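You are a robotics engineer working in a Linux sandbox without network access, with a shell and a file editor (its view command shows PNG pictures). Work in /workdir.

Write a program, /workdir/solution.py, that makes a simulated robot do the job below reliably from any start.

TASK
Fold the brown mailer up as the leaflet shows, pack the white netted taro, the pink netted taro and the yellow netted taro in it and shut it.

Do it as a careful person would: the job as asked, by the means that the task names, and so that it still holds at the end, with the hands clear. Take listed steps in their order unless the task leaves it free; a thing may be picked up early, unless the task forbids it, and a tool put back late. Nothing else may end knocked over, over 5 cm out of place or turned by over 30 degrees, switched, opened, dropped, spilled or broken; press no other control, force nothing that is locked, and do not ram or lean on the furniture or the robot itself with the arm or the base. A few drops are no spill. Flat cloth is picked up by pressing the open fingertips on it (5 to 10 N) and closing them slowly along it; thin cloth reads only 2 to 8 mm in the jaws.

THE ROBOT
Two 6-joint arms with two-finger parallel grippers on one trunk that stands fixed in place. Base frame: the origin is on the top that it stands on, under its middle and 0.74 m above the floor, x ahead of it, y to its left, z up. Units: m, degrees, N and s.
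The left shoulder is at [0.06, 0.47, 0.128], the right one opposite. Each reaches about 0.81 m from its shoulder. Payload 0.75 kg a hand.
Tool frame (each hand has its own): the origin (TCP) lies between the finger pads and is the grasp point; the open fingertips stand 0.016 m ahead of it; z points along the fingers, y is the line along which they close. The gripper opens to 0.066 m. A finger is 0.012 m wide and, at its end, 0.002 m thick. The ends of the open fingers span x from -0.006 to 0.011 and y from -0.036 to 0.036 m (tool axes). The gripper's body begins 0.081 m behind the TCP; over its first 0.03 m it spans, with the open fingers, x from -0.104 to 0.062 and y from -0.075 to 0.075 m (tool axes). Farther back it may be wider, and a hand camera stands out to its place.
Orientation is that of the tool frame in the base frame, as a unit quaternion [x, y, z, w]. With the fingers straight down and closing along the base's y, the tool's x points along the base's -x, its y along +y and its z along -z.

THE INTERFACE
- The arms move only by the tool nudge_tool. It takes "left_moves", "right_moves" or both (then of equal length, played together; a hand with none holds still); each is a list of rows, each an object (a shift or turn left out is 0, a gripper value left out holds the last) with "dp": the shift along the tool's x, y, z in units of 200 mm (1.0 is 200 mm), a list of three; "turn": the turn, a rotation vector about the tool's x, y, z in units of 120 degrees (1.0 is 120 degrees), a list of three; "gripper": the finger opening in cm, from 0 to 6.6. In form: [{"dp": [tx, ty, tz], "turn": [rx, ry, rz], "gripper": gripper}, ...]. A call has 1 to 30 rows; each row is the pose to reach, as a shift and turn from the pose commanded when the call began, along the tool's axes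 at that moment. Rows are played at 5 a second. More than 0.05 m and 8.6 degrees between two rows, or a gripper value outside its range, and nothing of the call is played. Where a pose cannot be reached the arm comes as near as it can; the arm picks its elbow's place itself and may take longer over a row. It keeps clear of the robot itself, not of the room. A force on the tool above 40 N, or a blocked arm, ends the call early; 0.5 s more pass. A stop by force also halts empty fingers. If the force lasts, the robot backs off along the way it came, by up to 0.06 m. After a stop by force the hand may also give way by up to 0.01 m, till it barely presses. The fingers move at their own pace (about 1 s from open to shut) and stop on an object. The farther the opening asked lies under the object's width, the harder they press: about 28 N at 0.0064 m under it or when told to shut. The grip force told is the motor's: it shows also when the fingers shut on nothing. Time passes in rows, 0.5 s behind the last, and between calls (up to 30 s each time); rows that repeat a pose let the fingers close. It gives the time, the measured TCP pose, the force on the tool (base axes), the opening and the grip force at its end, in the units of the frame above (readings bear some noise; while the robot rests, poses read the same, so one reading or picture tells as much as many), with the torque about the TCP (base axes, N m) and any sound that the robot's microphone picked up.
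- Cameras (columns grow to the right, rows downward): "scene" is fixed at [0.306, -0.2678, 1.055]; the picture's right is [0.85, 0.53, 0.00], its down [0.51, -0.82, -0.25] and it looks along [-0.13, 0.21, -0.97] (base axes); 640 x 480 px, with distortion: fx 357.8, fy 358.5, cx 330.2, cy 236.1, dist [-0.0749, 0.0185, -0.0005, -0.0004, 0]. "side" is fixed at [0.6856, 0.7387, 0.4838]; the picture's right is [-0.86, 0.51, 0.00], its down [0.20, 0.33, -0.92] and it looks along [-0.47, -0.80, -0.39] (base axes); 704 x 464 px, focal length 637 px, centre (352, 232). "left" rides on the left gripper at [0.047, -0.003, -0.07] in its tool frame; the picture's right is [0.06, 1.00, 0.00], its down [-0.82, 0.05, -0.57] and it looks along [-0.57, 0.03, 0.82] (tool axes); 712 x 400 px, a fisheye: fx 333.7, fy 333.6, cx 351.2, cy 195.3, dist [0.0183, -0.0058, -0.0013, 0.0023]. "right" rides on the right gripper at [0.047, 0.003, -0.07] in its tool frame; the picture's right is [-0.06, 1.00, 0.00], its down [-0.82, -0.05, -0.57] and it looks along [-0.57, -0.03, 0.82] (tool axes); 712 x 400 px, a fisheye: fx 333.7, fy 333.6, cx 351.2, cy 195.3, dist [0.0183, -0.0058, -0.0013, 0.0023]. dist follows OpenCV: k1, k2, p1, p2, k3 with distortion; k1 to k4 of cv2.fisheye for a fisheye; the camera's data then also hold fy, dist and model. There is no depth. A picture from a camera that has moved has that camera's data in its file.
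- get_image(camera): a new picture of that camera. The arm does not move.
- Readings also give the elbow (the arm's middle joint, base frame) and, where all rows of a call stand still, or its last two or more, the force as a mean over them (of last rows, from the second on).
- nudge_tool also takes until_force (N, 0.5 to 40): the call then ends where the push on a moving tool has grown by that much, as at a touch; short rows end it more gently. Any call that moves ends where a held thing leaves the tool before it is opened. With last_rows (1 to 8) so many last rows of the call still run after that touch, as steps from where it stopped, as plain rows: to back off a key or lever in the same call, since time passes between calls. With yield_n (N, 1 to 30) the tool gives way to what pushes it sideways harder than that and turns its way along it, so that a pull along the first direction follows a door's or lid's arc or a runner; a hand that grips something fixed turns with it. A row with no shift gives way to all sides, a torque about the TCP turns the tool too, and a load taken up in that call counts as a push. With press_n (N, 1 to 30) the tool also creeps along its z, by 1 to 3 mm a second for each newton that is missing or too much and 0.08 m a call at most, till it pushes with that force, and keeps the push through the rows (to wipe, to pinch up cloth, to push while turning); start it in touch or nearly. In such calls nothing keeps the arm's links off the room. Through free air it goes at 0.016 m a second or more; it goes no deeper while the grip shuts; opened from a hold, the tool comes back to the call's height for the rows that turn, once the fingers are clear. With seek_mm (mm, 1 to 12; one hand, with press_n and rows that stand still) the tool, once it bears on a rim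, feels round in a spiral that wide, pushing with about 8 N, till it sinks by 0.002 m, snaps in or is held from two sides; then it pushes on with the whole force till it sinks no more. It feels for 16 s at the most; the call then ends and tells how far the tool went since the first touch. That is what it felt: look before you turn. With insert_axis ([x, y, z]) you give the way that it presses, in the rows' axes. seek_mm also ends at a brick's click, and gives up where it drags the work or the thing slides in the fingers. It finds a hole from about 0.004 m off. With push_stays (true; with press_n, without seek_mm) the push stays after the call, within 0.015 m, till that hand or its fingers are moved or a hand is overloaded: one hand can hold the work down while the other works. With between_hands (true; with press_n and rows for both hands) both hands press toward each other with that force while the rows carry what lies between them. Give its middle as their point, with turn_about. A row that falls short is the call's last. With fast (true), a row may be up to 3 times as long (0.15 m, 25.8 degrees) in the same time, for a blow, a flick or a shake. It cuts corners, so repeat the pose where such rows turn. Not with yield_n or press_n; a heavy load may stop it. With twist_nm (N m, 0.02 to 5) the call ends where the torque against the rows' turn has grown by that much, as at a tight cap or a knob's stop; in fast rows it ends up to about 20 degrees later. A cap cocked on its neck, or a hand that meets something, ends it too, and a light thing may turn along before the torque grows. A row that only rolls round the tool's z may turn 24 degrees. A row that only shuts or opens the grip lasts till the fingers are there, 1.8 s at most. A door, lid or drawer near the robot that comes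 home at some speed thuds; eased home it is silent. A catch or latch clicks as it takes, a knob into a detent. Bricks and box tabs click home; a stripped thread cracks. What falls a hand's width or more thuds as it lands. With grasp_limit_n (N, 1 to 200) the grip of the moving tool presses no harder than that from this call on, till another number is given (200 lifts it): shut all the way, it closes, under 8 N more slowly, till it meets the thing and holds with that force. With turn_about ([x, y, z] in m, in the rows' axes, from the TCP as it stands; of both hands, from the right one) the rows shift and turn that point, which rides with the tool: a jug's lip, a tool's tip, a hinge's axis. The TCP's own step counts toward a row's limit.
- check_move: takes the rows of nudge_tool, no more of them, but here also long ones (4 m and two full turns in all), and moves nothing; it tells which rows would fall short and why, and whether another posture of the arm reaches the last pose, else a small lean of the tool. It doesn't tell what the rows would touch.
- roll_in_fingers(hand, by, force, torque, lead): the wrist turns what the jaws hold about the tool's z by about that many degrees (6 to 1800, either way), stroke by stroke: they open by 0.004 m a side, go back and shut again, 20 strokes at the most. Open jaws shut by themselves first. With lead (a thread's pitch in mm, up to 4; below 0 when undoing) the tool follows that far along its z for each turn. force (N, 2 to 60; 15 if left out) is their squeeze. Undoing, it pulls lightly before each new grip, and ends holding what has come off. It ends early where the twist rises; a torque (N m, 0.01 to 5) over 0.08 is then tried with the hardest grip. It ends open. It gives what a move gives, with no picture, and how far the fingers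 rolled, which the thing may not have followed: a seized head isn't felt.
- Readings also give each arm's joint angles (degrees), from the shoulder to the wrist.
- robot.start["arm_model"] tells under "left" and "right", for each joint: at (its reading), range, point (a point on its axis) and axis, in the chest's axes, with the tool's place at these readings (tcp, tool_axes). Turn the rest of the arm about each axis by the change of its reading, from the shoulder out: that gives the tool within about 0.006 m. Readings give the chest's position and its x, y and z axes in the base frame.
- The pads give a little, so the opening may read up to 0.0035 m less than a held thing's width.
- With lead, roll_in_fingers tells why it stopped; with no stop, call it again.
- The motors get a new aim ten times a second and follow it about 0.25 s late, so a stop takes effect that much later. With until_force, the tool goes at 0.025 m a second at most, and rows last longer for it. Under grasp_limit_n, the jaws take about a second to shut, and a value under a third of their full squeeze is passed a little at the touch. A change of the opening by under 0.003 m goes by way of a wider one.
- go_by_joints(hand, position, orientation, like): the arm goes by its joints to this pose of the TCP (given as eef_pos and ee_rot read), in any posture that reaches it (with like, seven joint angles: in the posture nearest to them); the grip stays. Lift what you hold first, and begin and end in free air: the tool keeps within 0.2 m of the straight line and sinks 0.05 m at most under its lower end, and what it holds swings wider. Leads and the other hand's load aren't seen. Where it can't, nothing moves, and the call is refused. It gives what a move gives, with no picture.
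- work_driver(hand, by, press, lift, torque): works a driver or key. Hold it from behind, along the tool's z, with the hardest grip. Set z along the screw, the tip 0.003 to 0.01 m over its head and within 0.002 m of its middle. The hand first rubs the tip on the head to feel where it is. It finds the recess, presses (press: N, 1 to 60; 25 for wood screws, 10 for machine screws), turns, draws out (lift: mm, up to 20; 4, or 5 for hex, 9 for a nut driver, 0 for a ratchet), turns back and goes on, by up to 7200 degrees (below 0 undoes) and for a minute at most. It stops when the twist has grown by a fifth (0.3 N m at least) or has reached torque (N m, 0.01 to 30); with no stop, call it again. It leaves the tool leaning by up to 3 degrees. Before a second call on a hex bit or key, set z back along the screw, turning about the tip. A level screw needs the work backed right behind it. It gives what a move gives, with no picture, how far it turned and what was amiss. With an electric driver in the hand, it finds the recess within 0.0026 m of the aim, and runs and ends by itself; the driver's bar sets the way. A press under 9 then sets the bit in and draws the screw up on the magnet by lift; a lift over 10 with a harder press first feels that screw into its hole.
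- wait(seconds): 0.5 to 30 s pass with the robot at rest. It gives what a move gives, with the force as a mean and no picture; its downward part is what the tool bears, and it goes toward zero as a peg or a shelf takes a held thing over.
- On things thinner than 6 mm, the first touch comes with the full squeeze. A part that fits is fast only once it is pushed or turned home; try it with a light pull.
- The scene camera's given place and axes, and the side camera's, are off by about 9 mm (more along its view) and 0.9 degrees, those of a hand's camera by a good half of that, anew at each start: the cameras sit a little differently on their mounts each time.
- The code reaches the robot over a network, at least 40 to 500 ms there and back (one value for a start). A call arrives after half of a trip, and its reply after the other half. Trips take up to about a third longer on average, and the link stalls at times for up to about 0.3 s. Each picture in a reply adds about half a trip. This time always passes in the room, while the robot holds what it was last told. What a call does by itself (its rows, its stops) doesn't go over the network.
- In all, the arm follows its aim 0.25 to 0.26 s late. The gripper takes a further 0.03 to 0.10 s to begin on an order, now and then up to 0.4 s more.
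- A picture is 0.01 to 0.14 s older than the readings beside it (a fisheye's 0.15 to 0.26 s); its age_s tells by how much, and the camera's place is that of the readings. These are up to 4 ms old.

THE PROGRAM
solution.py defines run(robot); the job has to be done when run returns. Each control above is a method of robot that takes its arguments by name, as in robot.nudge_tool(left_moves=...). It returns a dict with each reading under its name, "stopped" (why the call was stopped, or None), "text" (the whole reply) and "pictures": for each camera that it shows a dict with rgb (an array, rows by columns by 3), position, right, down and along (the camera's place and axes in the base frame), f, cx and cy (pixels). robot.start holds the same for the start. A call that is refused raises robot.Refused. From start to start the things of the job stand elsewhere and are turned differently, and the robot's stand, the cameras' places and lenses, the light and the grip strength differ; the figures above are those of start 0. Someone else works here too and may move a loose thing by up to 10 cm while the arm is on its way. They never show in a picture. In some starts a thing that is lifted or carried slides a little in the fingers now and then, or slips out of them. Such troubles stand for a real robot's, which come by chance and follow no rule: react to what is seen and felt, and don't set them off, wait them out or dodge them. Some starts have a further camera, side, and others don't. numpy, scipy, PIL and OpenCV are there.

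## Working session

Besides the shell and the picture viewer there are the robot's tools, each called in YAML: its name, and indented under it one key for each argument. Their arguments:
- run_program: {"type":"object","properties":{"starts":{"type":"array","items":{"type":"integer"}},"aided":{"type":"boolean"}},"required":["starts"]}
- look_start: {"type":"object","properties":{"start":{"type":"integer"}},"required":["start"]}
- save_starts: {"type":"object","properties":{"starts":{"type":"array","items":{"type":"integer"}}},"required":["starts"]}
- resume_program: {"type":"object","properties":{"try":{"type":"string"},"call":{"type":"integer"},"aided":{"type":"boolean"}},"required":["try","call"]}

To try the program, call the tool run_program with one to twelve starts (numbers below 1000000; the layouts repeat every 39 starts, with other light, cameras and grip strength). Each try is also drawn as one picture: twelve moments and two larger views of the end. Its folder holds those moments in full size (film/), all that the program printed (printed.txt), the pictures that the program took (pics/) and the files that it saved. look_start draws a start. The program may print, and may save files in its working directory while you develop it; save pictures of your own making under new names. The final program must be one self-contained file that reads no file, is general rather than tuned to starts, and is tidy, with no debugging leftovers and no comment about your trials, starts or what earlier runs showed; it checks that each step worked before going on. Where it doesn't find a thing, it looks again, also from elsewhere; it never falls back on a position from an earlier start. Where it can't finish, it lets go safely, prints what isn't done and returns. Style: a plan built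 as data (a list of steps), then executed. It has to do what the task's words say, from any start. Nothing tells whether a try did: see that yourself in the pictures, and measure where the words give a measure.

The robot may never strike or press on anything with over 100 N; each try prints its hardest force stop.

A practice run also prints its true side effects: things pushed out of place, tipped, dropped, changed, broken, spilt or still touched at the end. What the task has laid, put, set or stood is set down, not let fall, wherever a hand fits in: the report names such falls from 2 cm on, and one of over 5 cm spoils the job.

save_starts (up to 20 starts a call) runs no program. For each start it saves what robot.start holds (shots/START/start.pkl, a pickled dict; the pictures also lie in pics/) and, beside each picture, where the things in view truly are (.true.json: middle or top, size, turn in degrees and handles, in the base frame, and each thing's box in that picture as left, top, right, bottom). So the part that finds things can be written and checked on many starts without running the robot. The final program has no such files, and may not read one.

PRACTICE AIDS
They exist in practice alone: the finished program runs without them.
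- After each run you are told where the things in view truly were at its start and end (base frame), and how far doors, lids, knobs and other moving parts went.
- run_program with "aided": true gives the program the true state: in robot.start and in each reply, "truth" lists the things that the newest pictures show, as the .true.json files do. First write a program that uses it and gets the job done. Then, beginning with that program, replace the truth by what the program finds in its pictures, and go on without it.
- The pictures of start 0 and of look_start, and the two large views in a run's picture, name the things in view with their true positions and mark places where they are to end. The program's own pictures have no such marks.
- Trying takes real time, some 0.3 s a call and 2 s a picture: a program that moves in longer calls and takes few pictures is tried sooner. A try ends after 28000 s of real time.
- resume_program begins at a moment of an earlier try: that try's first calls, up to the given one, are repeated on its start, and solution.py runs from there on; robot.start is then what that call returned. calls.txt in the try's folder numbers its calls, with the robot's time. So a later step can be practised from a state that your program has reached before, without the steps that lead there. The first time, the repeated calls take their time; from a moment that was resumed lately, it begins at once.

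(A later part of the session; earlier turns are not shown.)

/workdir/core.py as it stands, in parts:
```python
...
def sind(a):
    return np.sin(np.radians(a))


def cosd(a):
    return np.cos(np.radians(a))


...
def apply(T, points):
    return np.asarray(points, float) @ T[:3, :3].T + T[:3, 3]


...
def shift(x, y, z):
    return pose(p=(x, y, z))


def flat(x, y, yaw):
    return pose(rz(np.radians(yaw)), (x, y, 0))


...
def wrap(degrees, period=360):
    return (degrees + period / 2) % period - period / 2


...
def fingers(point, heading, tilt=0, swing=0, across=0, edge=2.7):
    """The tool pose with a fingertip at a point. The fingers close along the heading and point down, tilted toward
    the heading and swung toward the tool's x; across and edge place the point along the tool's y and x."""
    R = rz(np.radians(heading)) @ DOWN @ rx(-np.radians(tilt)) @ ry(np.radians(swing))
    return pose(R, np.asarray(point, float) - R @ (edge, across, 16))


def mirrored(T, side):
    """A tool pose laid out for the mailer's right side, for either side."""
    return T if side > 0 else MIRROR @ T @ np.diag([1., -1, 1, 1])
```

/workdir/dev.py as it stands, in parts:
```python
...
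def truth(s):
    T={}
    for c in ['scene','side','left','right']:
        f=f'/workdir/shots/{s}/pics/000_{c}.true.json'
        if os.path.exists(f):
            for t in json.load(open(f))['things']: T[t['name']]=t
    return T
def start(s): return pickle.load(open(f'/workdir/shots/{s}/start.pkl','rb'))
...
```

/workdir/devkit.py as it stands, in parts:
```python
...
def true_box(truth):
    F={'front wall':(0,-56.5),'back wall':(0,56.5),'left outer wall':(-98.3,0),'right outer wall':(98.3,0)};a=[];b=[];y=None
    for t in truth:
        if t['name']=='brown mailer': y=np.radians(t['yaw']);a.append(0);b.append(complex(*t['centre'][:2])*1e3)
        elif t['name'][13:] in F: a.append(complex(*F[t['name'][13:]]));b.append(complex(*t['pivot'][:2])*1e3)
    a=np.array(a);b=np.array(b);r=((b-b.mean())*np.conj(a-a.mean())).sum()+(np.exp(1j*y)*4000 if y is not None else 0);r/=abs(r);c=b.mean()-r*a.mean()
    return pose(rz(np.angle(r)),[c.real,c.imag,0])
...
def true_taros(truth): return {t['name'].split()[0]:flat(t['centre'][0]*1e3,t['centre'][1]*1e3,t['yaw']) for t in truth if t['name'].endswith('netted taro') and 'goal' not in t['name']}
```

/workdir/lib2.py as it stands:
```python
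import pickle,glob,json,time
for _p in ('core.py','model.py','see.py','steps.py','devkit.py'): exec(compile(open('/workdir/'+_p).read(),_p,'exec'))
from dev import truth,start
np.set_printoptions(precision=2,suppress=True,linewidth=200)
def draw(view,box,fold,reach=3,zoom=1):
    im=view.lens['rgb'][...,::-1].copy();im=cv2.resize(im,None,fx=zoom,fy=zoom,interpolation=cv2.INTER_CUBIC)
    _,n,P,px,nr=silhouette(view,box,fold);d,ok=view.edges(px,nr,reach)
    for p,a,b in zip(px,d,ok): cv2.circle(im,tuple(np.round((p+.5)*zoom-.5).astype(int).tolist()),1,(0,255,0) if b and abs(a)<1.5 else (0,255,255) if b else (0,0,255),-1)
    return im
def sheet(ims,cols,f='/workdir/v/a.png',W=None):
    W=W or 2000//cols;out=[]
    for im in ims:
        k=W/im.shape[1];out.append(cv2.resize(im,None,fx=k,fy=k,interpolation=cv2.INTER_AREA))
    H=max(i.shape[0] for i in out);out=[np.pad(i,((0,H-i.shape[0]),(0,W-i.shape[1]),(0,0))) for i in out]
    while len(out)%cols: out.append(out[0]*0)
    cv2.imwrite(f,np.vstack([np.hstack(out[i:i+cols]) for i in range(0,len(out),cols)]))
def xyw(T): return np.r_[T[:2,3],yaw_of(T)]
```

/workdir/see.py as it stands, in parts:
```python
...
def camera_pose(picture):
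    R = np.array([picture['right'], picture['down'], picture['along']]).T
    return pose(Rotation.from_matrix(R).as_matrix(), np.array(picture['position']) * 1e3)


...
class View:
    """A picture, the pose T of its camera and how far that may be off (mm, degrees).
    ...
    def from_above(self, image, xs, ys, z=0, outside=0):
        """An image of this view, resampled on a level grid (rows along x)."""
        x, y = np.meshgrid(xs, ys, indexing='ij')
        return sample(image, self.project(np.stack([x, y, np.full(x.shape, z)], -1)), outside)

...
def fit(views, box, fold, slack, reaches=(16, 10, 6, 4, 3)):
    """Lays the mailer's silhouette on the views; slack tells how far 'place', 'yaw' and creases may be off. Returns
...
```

View /workdir/v/a.png

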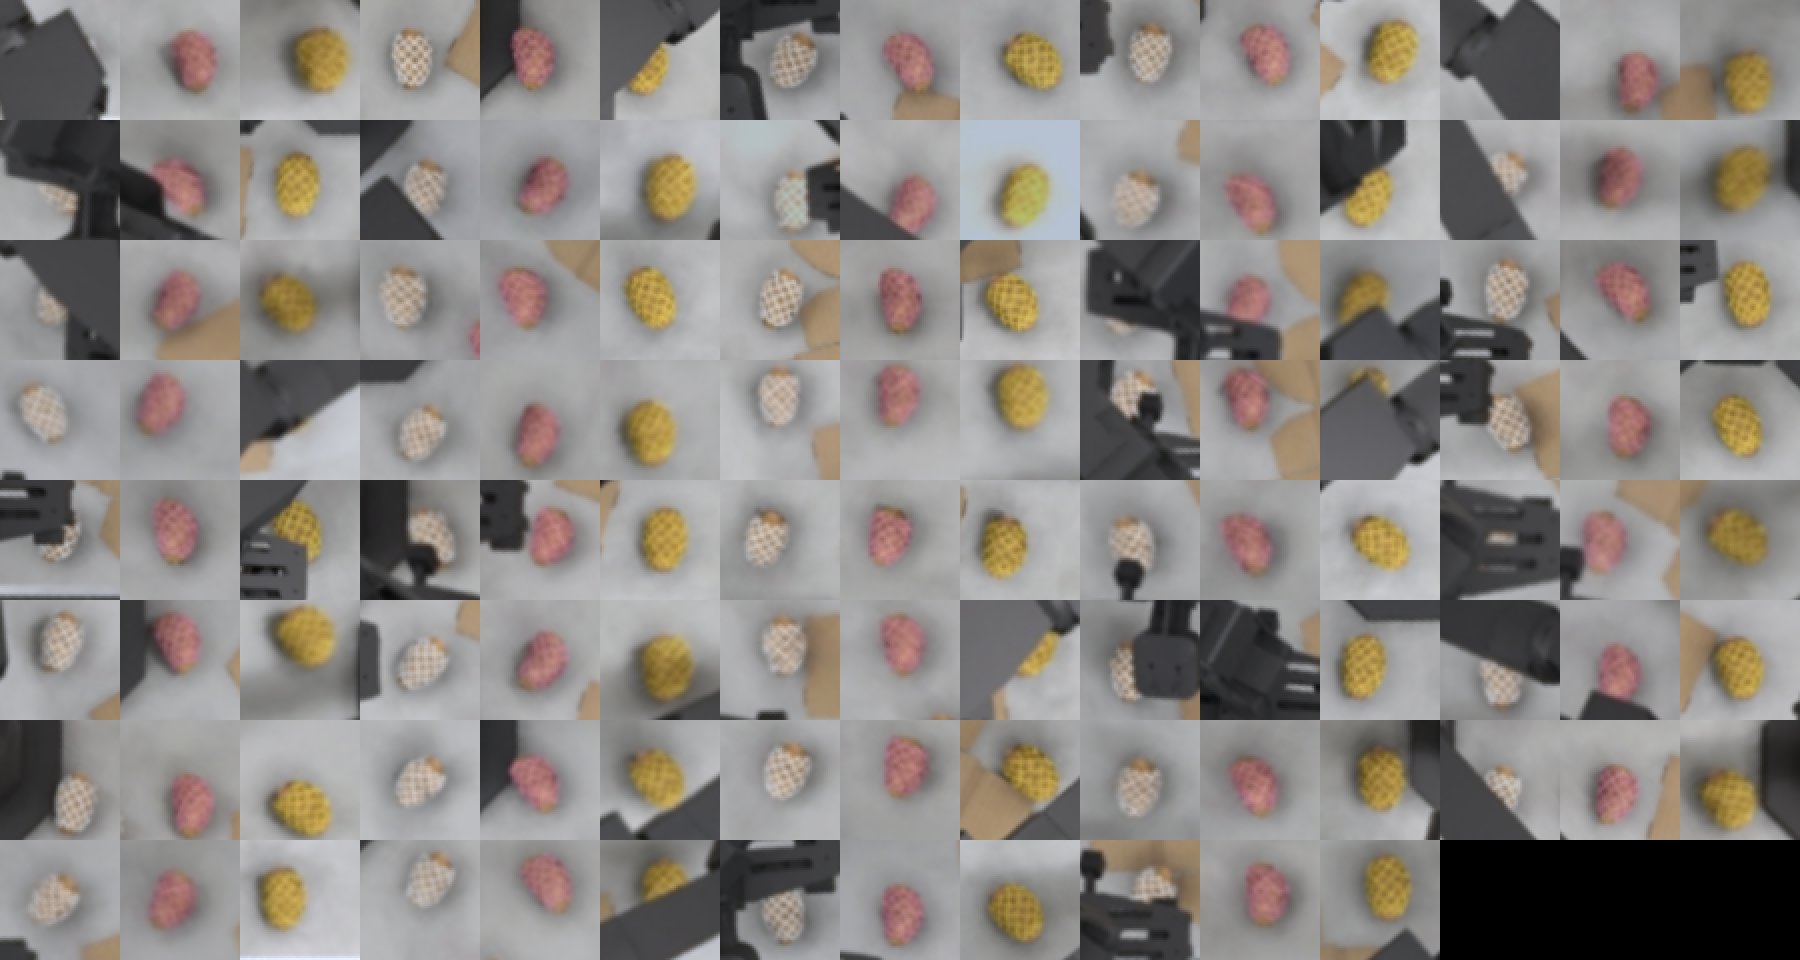

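```bash
cd /workdir; cat > t13.py <<'E'
from lib2 import *
S={k:[] for k in ('white','pink','yellow','card','table')}
def feat(c): r,g,b=c;return [(r-g)/r,(g-b)/r,r]
for n in range(39):
    st=start(n);p=st['pictures']['scene'];v=View(p,camera_pose(p),(9,.9));tr=list(truth(n).values());T=true_taros(tr);B=true_box(tr)
    fit([v],B,{},{},(10,6,4,3))
    for k,P in list(T.items())+[('card',B),('card',B@shift(0,150,0)),('table',flat(60,-330,0))]:
        xs,ys=P[0,3]+np.arange(-8,9,2.),P[1,3]+np.arange(-8,9,2.)
        if v.from_above(v.dark,xs*1,ys,19,1).any(): continue
        S[k].append(feat([v.from_above(v.rgb[...,c],xs,ys,19).mean() for c in range(3)])+[n])
for k,a in S.items():
    a=np.array(a);print(k,len(a));print(np.percentile(a[:,:3],[0,5,50,95,100],axis=0).T, a[a[:,:3].argmin(0),3],a[a[:,:3].argmax(0),3])
print([(k,t) for k,t in truth(32).items() if t.get('now') or 'taro' in k])
sheet([start(32)['pictures'][c]['rgb'][...,::-1] for c in ('scene','left')],2,W=800)
print([(n,k,t['now']) for n in range(39) for k,t in truth(n).items() if abs(t.get('now',0))>0.6])
E
OMP_NUM_THREADS=1 timeout 550 python t13.py
```

```text
white 27
[[-0.    0.07  0.09  0.09  0.1 ]
 [ 0.06  0.06  0.08  0.1   0.1 ]
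 [ 0.95  0.97  1.06  1.11  1.12]] [ 7. 15.  2.] [33.  1. 17.]
pink 38
[[0.28 0.29 0.31 0.33 0.33]
 [0.02 0.02 0.03 0.05 0.05]
 [0.83 0.93 1.   1.05 1.07]] [ 7. 13.  9.] [ 9. 12. 27.]
yellow 34
[[0.06 0.12 0.17 0.18 0.19]
 [0.13 0.4  0.41 0.43 0.44]
 [0.76 0.85 1.04 1.1  1.1 ]] [ 7. 27. 27.] [33.  7. 23.]
card 74
[[0.06 0.13 0.15 0.16 0.17]
 [0.05 0.16 0.18 0.2  0.2 ]
 [0.57 0.76 0.96 1.05 1.07]] [17. 17.  9.] [30.  3. 26.]
table 35
[[-0.01 -0.01 -0.    0.02  0.3 ]
 [-0.02 -0.02 -0.    0.01  0.02]
 [ 0.77  0.8   0.88  0.98  1.01]] [ 6.  6. 14.] [25. 21. 25.]
[('white netted taro', {'name': 'white netted taro', 'centre': [0.177, -0.212, 0.017], 'size': [0.06, 0.04, 0.035], 'yaw': 153.0, 'tilt': 19, 'foot_top_z': [-0.011, 0.045], 'box': [164, -144, 245, -60]}), ('pink netted taro', {'name': 'pink netted taro', 'centre': [0.003, -0.231, 0.017], 'size': [0.061, 0.042, 0.037], 'yaw': 162.0, 'tilt': 17, 'foot_top_z': [-0.01, 0.044]}), ('yellow netted taro', {'name': 'yellow netted taro', 'centre': [0.208, 0.268, 0.018], 'size': [0.066, 0.044, 0.038], 'yaw': -135.0, 'tilt': 17, 'foot_top_z': [-0.011, 0.047], 'box': [643, -60, 709, 25]})]
[]
```

View /workdir/v/a.png

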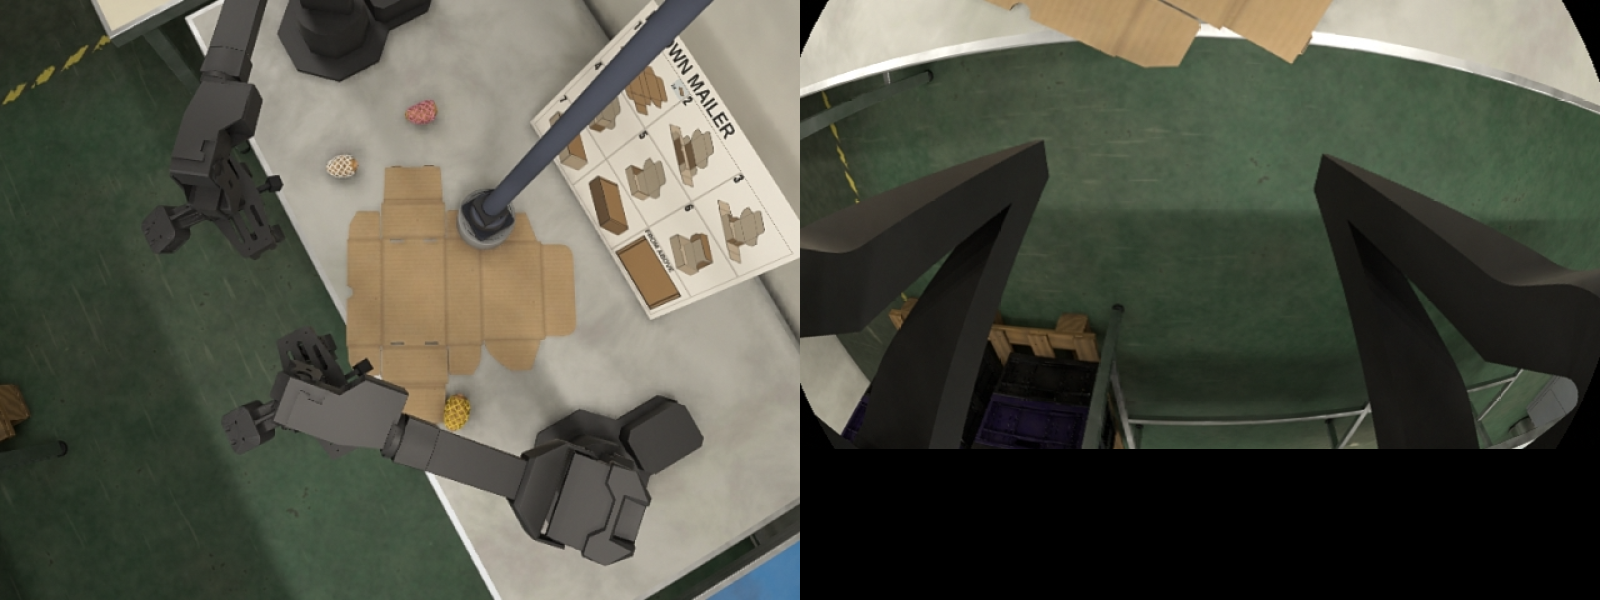

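```bash
cd /workdir; cat > t14.py <<'E'
from lib2 import *
print([(n,truth(n)['brown mailer']['tilt'],truth(n)['brown mailer']['centre'][2]) for n in range(39) if truth(n)['brown mailer']['tilt']>0])
for k,t in truth(32).items():
    if 'left' in k or k=='brown mailer': print(t)
print(start(32)['pictures']['scene']['position'],list(start(32)['pictures']))
im=start(32)['pictures']['scene']['rgb'][280:370,290:410,::-1]
cv2.imwrite('v/a.png',cv2.resize(im,None,fx=6,fy=6,interpolation=cv2.INTER_CUBIC))
E
OMP_NUM_THREADS=1 timeout 550 python t14.py | cut -c1-330
```

```text
[]
{'name': 'brown mailer', 'centre': [0.171, 0.049, 0.002], 'size': [0.196, 0.113, 0.003], 'yaw': 62.0, 'tilt': 0, 'foot_top_z': [0.0, 0.003], 'box': [381, -189, 648, 30]}
{'name': 'brown mailer left front ear', 'centre': [0.191, -0.098, 0.002], 'handles': [[0.178, -0.113, 0.002]], 'moves': 'turns', 'axis': [-0.88, 0.47, 0.0], 'pivot': [0.205, -0.077, 0.002], 'now': -0.0, 'shut_open': [90.0, 0.0], 'box': [308, -136, 398, -57]}
{'name': 'brown mailer left outer wall', 'centre': [0.11, -0.066, 0.002], 'moves': 'turns', 'axis': [-0.88, 0.47, 0.0], 'pivot': [0.125, -0.038, 0.002], 'now': -0.0, 'shut_open': [90.0, 0.0], 'box': [315, -189, 455, -110]}
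{'name': 'brown mailer left wall top', 'centre': [0.093, -0.097, 0.002], 'moves': 'turns', 'axis': [-0.88, 0.47, 0.0], 'pivot': [0.095, -0.094, 0.002], 'now': 0.0, 'shut_open': [90.0, 0.0], 'box': [313, -190, 347, -148]}
{'name': 'brown mailer left inner wall', 'centre': [0.077, -0.127, 0.002], 'handles': [[0.066, -0.147, 0.002]], 'moves': 'turns', 'axis': [-0.88, 0.47, 0.0], 'pivot': [0.092, -0.1, 0.002], 'now': 0.0, 'shut_open': [90.0, 0.0], 'box': [236, -190, 338, -141]}
[0.23 0.18 1.01] ['scene', 'right', 'left', 'side']
```

View /workdir/v/a.png

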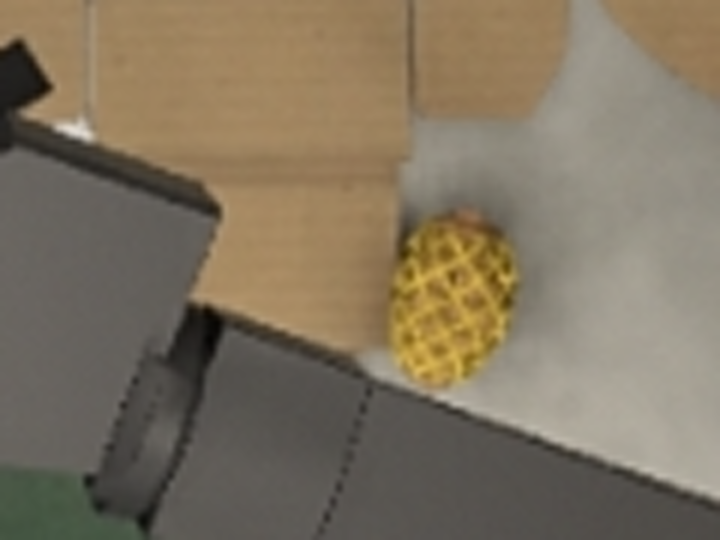

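```bash
cd /workdir; cat >> see.py <<'E'


def table_edge(view):
    """The x at which the light table ends."""
    xs = np.arange(200, 560.)
    light = view.from_above(view.rgb.min(2), xs, np.arange(-420, 421, 10.)) > 0.55
    light = ndimage.binary_opening(light, np.ones((25, 1), bool))
    return np.median([xs[column].max() for column in light.T if column.any()])


def find_taro(view, colour, near=None, within=150):
    """How well a taro of this colour is seen (up to 1) and its pose, on the table or round a point."""
    xs, ys = np.arange(-100, 440, 2.), np.arange(-600, 600, 2.)
    if near is not None:
        xs, ys = (c + np.arange(-within - 44, within + 45, 2.) for c in near[:2])
    red, green, blue = (ndimage.gaussian_filter(view.from_above(view.rgb[..., c], xs, ys, 19), 1.3) + 0.01 for c in range(3))
    a, b = (red - green) / red, (green - blue) / red
    skin = {'pink': a - b > 0.13, 'yellow': (b > 0.28) & (a > 0),
            'white': (a + b > 0.07) & (a + b < 0.26) & (np.abs(a - b) < 0.1)}[colour] & (red > 0.4)
    x, y = np.meshgrid(*[np.arange(-44, 45, 2.)] * 2, indexing='ij')
    best = (-np.inf, None)
    for yaw in range(-90, 90, 6):
        r = np.hypot((x * cosd(yaw) + y * sind(yaw)) / 31, (y * cosd(yaw) - x * sind(yaw)) / 22)
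        inside, ring = np.clip(1.1 - r**2, 0, None), (r > 1.15) & (r < 1.4)
        shape = (inside / inside.sum() - 0.7 * ring / ring.sum()).astype(np.float32)
        _, score, _, (j, i) = cv2.minMaxLoc(cv2.matchTemplate(skin.astype(np.float32), shape, cv2.TM_CCORR))
        best = max(best, (score, flat(xs[i + 22], ys[j + 22], yaw)), key=lambda b: b[0])
    return best
E
cat > t15.py <<'E'
from lib2 import *
for n in range(39):
    st=start(n);p=st['pictures']['scene'];v=View(p,camera_pose(p),(9,.9));tr=list(truth(n).values());T=true_taros(tr);B=true_box(tr)
    fit([v],B,{},{},(14,10,6,4,3));o=f'{n:2d} edge {table_edge(v):.0f} '
    for k in ('white','pink','yellow'):
        s,P=find_taro(v,k);e=xyw(P)-xyw(T[k]) if k in T else np.zeros(3);o+=f'| {s:.2f} {e[0]:4.0f} {e[1]:4.0f} {wrap(e[2],180):3.0f} '
    print(o)
E
OMP_NUM_THREADS=1 timeout 550 python t15.py
```

```text
 0 edge 334 | 0.41 -237  295 -90 | 0.98   -2   -2   5 | 0.97    0    0   6 
 1 edge 406 | 0.91   -1   -1   1 | 0.98   -2   -2  11 | 0.58   10    7 -39 
 2 edge 407 | 0.85   -1    0   5 | 0.98   -1   -2   9 | 0.97    1    1  -1 
 3 edge 407 | 0.84   -1    0   7 | 0.97   -3   -2   9 | 0.98   -2    0   1 
 4 edge 356 | 0.41   20   92 -80 | 0.98   -2   -1   8 | 0.98    0   -1   1 
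 5 edge 357 | 0.56   15    4  28 | 0.98   -2   -4  10 | 0.97    0    0   5 
 6 edge 357 | 0.79   -4    2  11 | 0.97   -3    0  10 | 0.99    0    1  -8 
 7 edge 359 | 0.62  -69  155  43 | 0.98   -1   -3  10 | 0.93   -4   -1 -13 
 8 edge 407 | 0.84   -2    1   9 | 0.99   -3   -2  15 | 0.92    1    2  -7 
 9 edge 333 | 0.65   -9    8  23 | 0.98   -3   -2  10 | 1.00   -1    0 -21 
10 edge 407 | 0.48    9   -6  46 | 0.98   -3    0  13 | 0.97    1    0   5 
11 edge 406 | 0.92   -3    1  16 | 0.97   -3   -2  15 | 0.97    0    0  -3 
12 edge 356 | 0.88    1    3   7 | 0.98   -3   -1  11 | 0.98    0   -1  -1 
13 edge 407 | 0.36  -76  228  81 | 0.95   -6   -1   1 | 0.80  -10   -1 -32 
14 edge 356 | 0.89   -1   -1   2 | 0.99    0   -4   5 | 0.98    0   -1  -1 
15 edge 356 | 0.81   -3   -4   7 | 0.98   -4   -1  13 | 0.00 -246 -819 -82 
16 edge 307 | 0.88   -1    1   3 | 0.98   -3    0   9 | 0.99    0    0 -10 
17 edge 308 | 0.86   -3   -1   5 | 0.98   -2   -2  11 | 0.98   -2   -1  -6 
18 edge 357 | 0.79   -3    2  11 | 0.98   -3   -2   1 | 0.06  -21   14 -87 
19 edge 356 | 0.92   -2    3   8 | 0.98   -3   -1  24 | 0.98   -1   -1  -1 
20 edge 356 | 0.53    9    5 -17 | 0.99   -2   -2  21 | 0.84   -7    0  27 
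21 edge 357 | 0.88   -8   -3  31 | 0.98   -1    1  16 | 0.97   -2   -1  -3 
22 edge 356 | 0.81   -2    0   2 | 0.94   -3    0  15 | 0.96    0    1   3 
23 edge 330 | 0.86   -5    0  15 | 0.99   -2   -2  17 | 0.95    1    1  -1 
24 edge 357 | 0.48 -259  206  59 | 0.96   -3   -2   2 | 0.97    0    0   1 
25 edge 357 | 0.88   -2   -1  -2 | 0.98   -1   -4   2 | 0.98   -1    1  14 
26 edge 307 | 0.82   -3    2   8 | 0.98   -2   -1  17 | 0.99    1    1  -4 
27 edge 406 | 0.88   -3    3  15 | 0.98   -2   -2  10 | 0.44   10    7 -17 
28 edge 406 | 0.72    1   -4  11 | 0.56 -212  176  28 | 0.98   -1    0  -3 
29 edge 407 | 0.80    7    1   7 | 0.99   -3   -1  15 | 0.97    1    0   3 
30 edge 356 | 0.92   -3    0   4 | 0.99   -3   -2  12 | 0.98   -1   -1   9 
31 edge 356 | 0.82   -2    1   3 | 0.99   -4   -3  11 | 0.96    0    1   1 
32 edge 306 | 0.84   -1    2   9 | 0.96   -3   -1  18 | 0.98    0    0  -3 
33 edge 406 | 0.82   -3    0  16 | 0.98   -3   -3  13 | 0.98   -2    0  -3 
34 edge 405 | 0.65  -12    4  23 | 0.97   -3   -2  10 | 0.95   -1    1  14 
35 edge 406 | 0.83   -3    4   6 | 0.97   -2   -1  12 | 0.96    1   -2  -4 
36 edge 358 | 0.80   -4    3   4 | 0.98   -2   -4  14 | 0.73  -11   -3 -62 
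37 edge 356 | 0.86    1   -1   3 | 0.98   -2   -1  15 | 0.98    0    0  -7 
38 edge 357 | 0.70   -7    4 -82 | 0.98   -2   -2  17 | 0.98   -2    0   2 
```

```bash
cd /workdir; df -h . | tail -1; cat e11.py e12.py; cat > t16.py <<'E'
from lib2 import *
for n in range(39):
    st=start(n);p=st['pictures']['scene'];v=View(p,camera_pose(p),(9,.9));tr=list(truth(n).values());T=true_taros(tr);B=true_box(tr)
    fit([v],B,{},{},(14,10,6,4,3));e=table_edge(v)
    W=[apply(B@mirrored(fingers((130,0,0),90,0,10),s),[(0,0,16),(0,0,-200)]) for s in(1,-1)]
    print(n,round(e),xyw(B).round().astype(int),'in',[round(e-w[0,0]) for w in W],'pole',[round(np.hypot(*w[1,:2])) for w in W],[T[k][:2,3].round().astype(int).tolist() for k in T])
E
OMP_NUM_THREADS=1 timeout 550 python t16.py
```

```text
/dev/vda        252G  2.4G   79G   3% /
def run(robot):
    R,A,more=resume(robot);J=Job(R,A);J.box=more['box']
    for a,b in (('right','left'),('left','right')):
        J.hold_front(a);loc(J,R,A)
        J.fold_ear(b,1);J.fold_ear(b,-1);J.park(b);loc(J,R,A);show('ears',A)
        if a=='right': J.let_go(a);J.park(a);loc(J,R,A)
    mark('ears',A,box=J.box)
    J.roll_side('right');J.park('right');J.let_go('left');J.park('left');loc(J,R,A);show('side1',A,all=True);mark('side1',A,box=J.box)
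    J.hold_front('right');loc(J,R,A);J.roll_side('left');J.park('left');J.let_go('right');J.park('right');loc(J,R,A);show('side2',A,all=True);mark('side2',A,box=J.box)
    R.get_image(camera='side')
def run(robot):
    R,A,more=resume(robot);J=Job(R,A);J.box=more['box']
    for b in HANDS:
        J.seat(b);J.park(b);loc(J,R,A);show('seated',A,all=True)
    R.wait(seconds=30);loc(J,R,A);show('seated',A);mark('folded',A,box=J.box)
    for t in R.truth:
        if t['name'] in('brown mailer inside','brown mailer lid','brown mailer tuck flap','brown mailer left lid wing') or 'goal' in t['name']: print({k:v for k,v in t.items() if k!='box'})
    A.enter('right',[J.at('right',fingers((60,-10,150),90,-10,-10))]);R.get_image(camera='right');R.get_image(camera='side')
0 334 [207 -14  57] in [55, 200] pole [326, 194] [[287, -323], [22, -268], [166, 330]]
1 406 [250  28  62] in [93, 218] pole [376, 209] [[185, -227], [104, -348], [266, 283]]
2 407 [255 -71  71] in [109, 195] pole [323, 306] [[277, -376], [115, -260], [217, 283]]
3 407 [204 -49  53] in [122, 284] pole [319, 210] [[289, -246], [143, -300], [292, 206]]
4 356 [210  25  97] in [161, 130] pole [272, 272] [[256, -270], [20, -159], [154, 281]]
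5 357 [197 126  83] in [143, 176] pole [367, 181] [[277, -214], [120, -236], [216, 404]]
6 357 [242  -9  87] in [108, 123] pole [298, 293] [[170, -352], [31, -230], [46, 275]]
7 359 [194  28 112] in [215, 116] pole [227, 288] [[277, -233], [49, -259], [284, 383]]
8 407 [232 -49  76] in [142, 208] pole [297, 286] [[268, -319], [37, -264], [213, 312]]
9 333 [168  29 116] in [223, 107] pole [204, 272] [[209, -334], [57, -274], [101, 312]]
10 407 [277  10 118] in [192, 68] pole [254, 383] [[263, -300], [23, -166], [77, 286]]
11 406 [213 -15  58] in [122, 263] pole [330, 201] [[235, -293], [287, -202], [272, 270]]
12 356 [239 -16 103] in [148, 86] pole [249, 332] [[169, -199], [15, -249], [276, 207]]
13 407 [301  25  95] in [118, 94] pole [346, 348] [[262, -326], [188, -163], [182, 261]]
14 356 [189  74 117] in [228, 105] pole [251, 279] [[245, -187], [96, -282], [254, 291]]
15 356 [215  12  93] in [148, 134] pole [275, 274] [[263, -312], [18, -235], [190, 263]]
16 307 [170 -66  78] in [110, 164] pole [228, 269] [[219, -407], [5, -288], [16, 196]]
17 308 [193   4  99] in [135, 95] pole [240, 274] [[147, -263], [10, -256], [-6, 243]]
18 357 [201  14 106] in [192, 119] pole [236, 289] [[267, -258], [109, -174], [157, 286]]
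19 356 [211   9 110] in [190, 100] pole [228, 308] [[280, -223], [5, -225], [169, 331]]
20 356 [244  45  72] in [71, 153] pole [361, 225] [[295, -163], [90, -256], [181, 272]]
21 357 [186  21  73] in [132, 210] pole [299, 197] [[92, -335], [225, -211], [272, 297]]
22 356 [194 127  82] in [144, 180] pole [367, 176] [[188, -180], [29, -174], [232, 397]]
23 330 [188  42  56] in [68, 216] pole [337, 136] [[259, -184], [16, -230], [265, 383]]
24 357 [186 -21  60] in [105, 236] pole [298, 198] [[279, -256], [169, -252], [148, 220]]
25 357 [194 -62 121] in [230, 95] pole [136, 350] [[200, -315], [71, -334], [31, 307]]
26 307 [153 -38  73] in [116, 193] pole [238, 226] [[173, -304], [28, -289], [79, 233]]
27 406 [293  40  90] in [114, 113] pole [359, 321] [[275, -207], [176, -246], [252, 293]]
28 406 [278  36 100] in [151, 106] pole [322, 334] [[285, -236], [156, -186], [213, 420]]
29 407 [208 131  62] in [136, 261] pole [403, 129] [[141, -241], [29, -135], [309, 372]]
30 356 [282 -74  91] in [77, 71] pole [294, 376] [[111, -352], [81, -258], [265, 317]]
31 356 [207 -23  62] in [86, 212] pole [314, 214] [[232, -289], [114, -343], [198, 263]]
32 306 [171  49  62] in [73, 197] pole [320, 137] [[177, -212], [3, -231], [208, 268]]
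33 406 [238  63  95] in [180, 155] pole [321, 276] [[227, -328], [57, -273], [96, 334]]
34 405 [223  39  76] in [149, 215] pole [334, 220] [[156, -322], [163, -226], [97, 325]]
35 406 [248  -7 109] in [200, 115] pole [248, 347] [[227, -264], [78, -265], [333, 306]]
36 358 [209  -2  94] in [158, 139] pole [259, 281] [[152, -311], [44, -248], [141, 273]]
37 356 [231   8  97] in [141, 109] pole [275, 299] [[277, -283], [130, -211], [98, 244]]
38 357 [200  60  94] in [166, 148] pole [297, 238] [[289, -106], [24, -232], [80, 268]]
```

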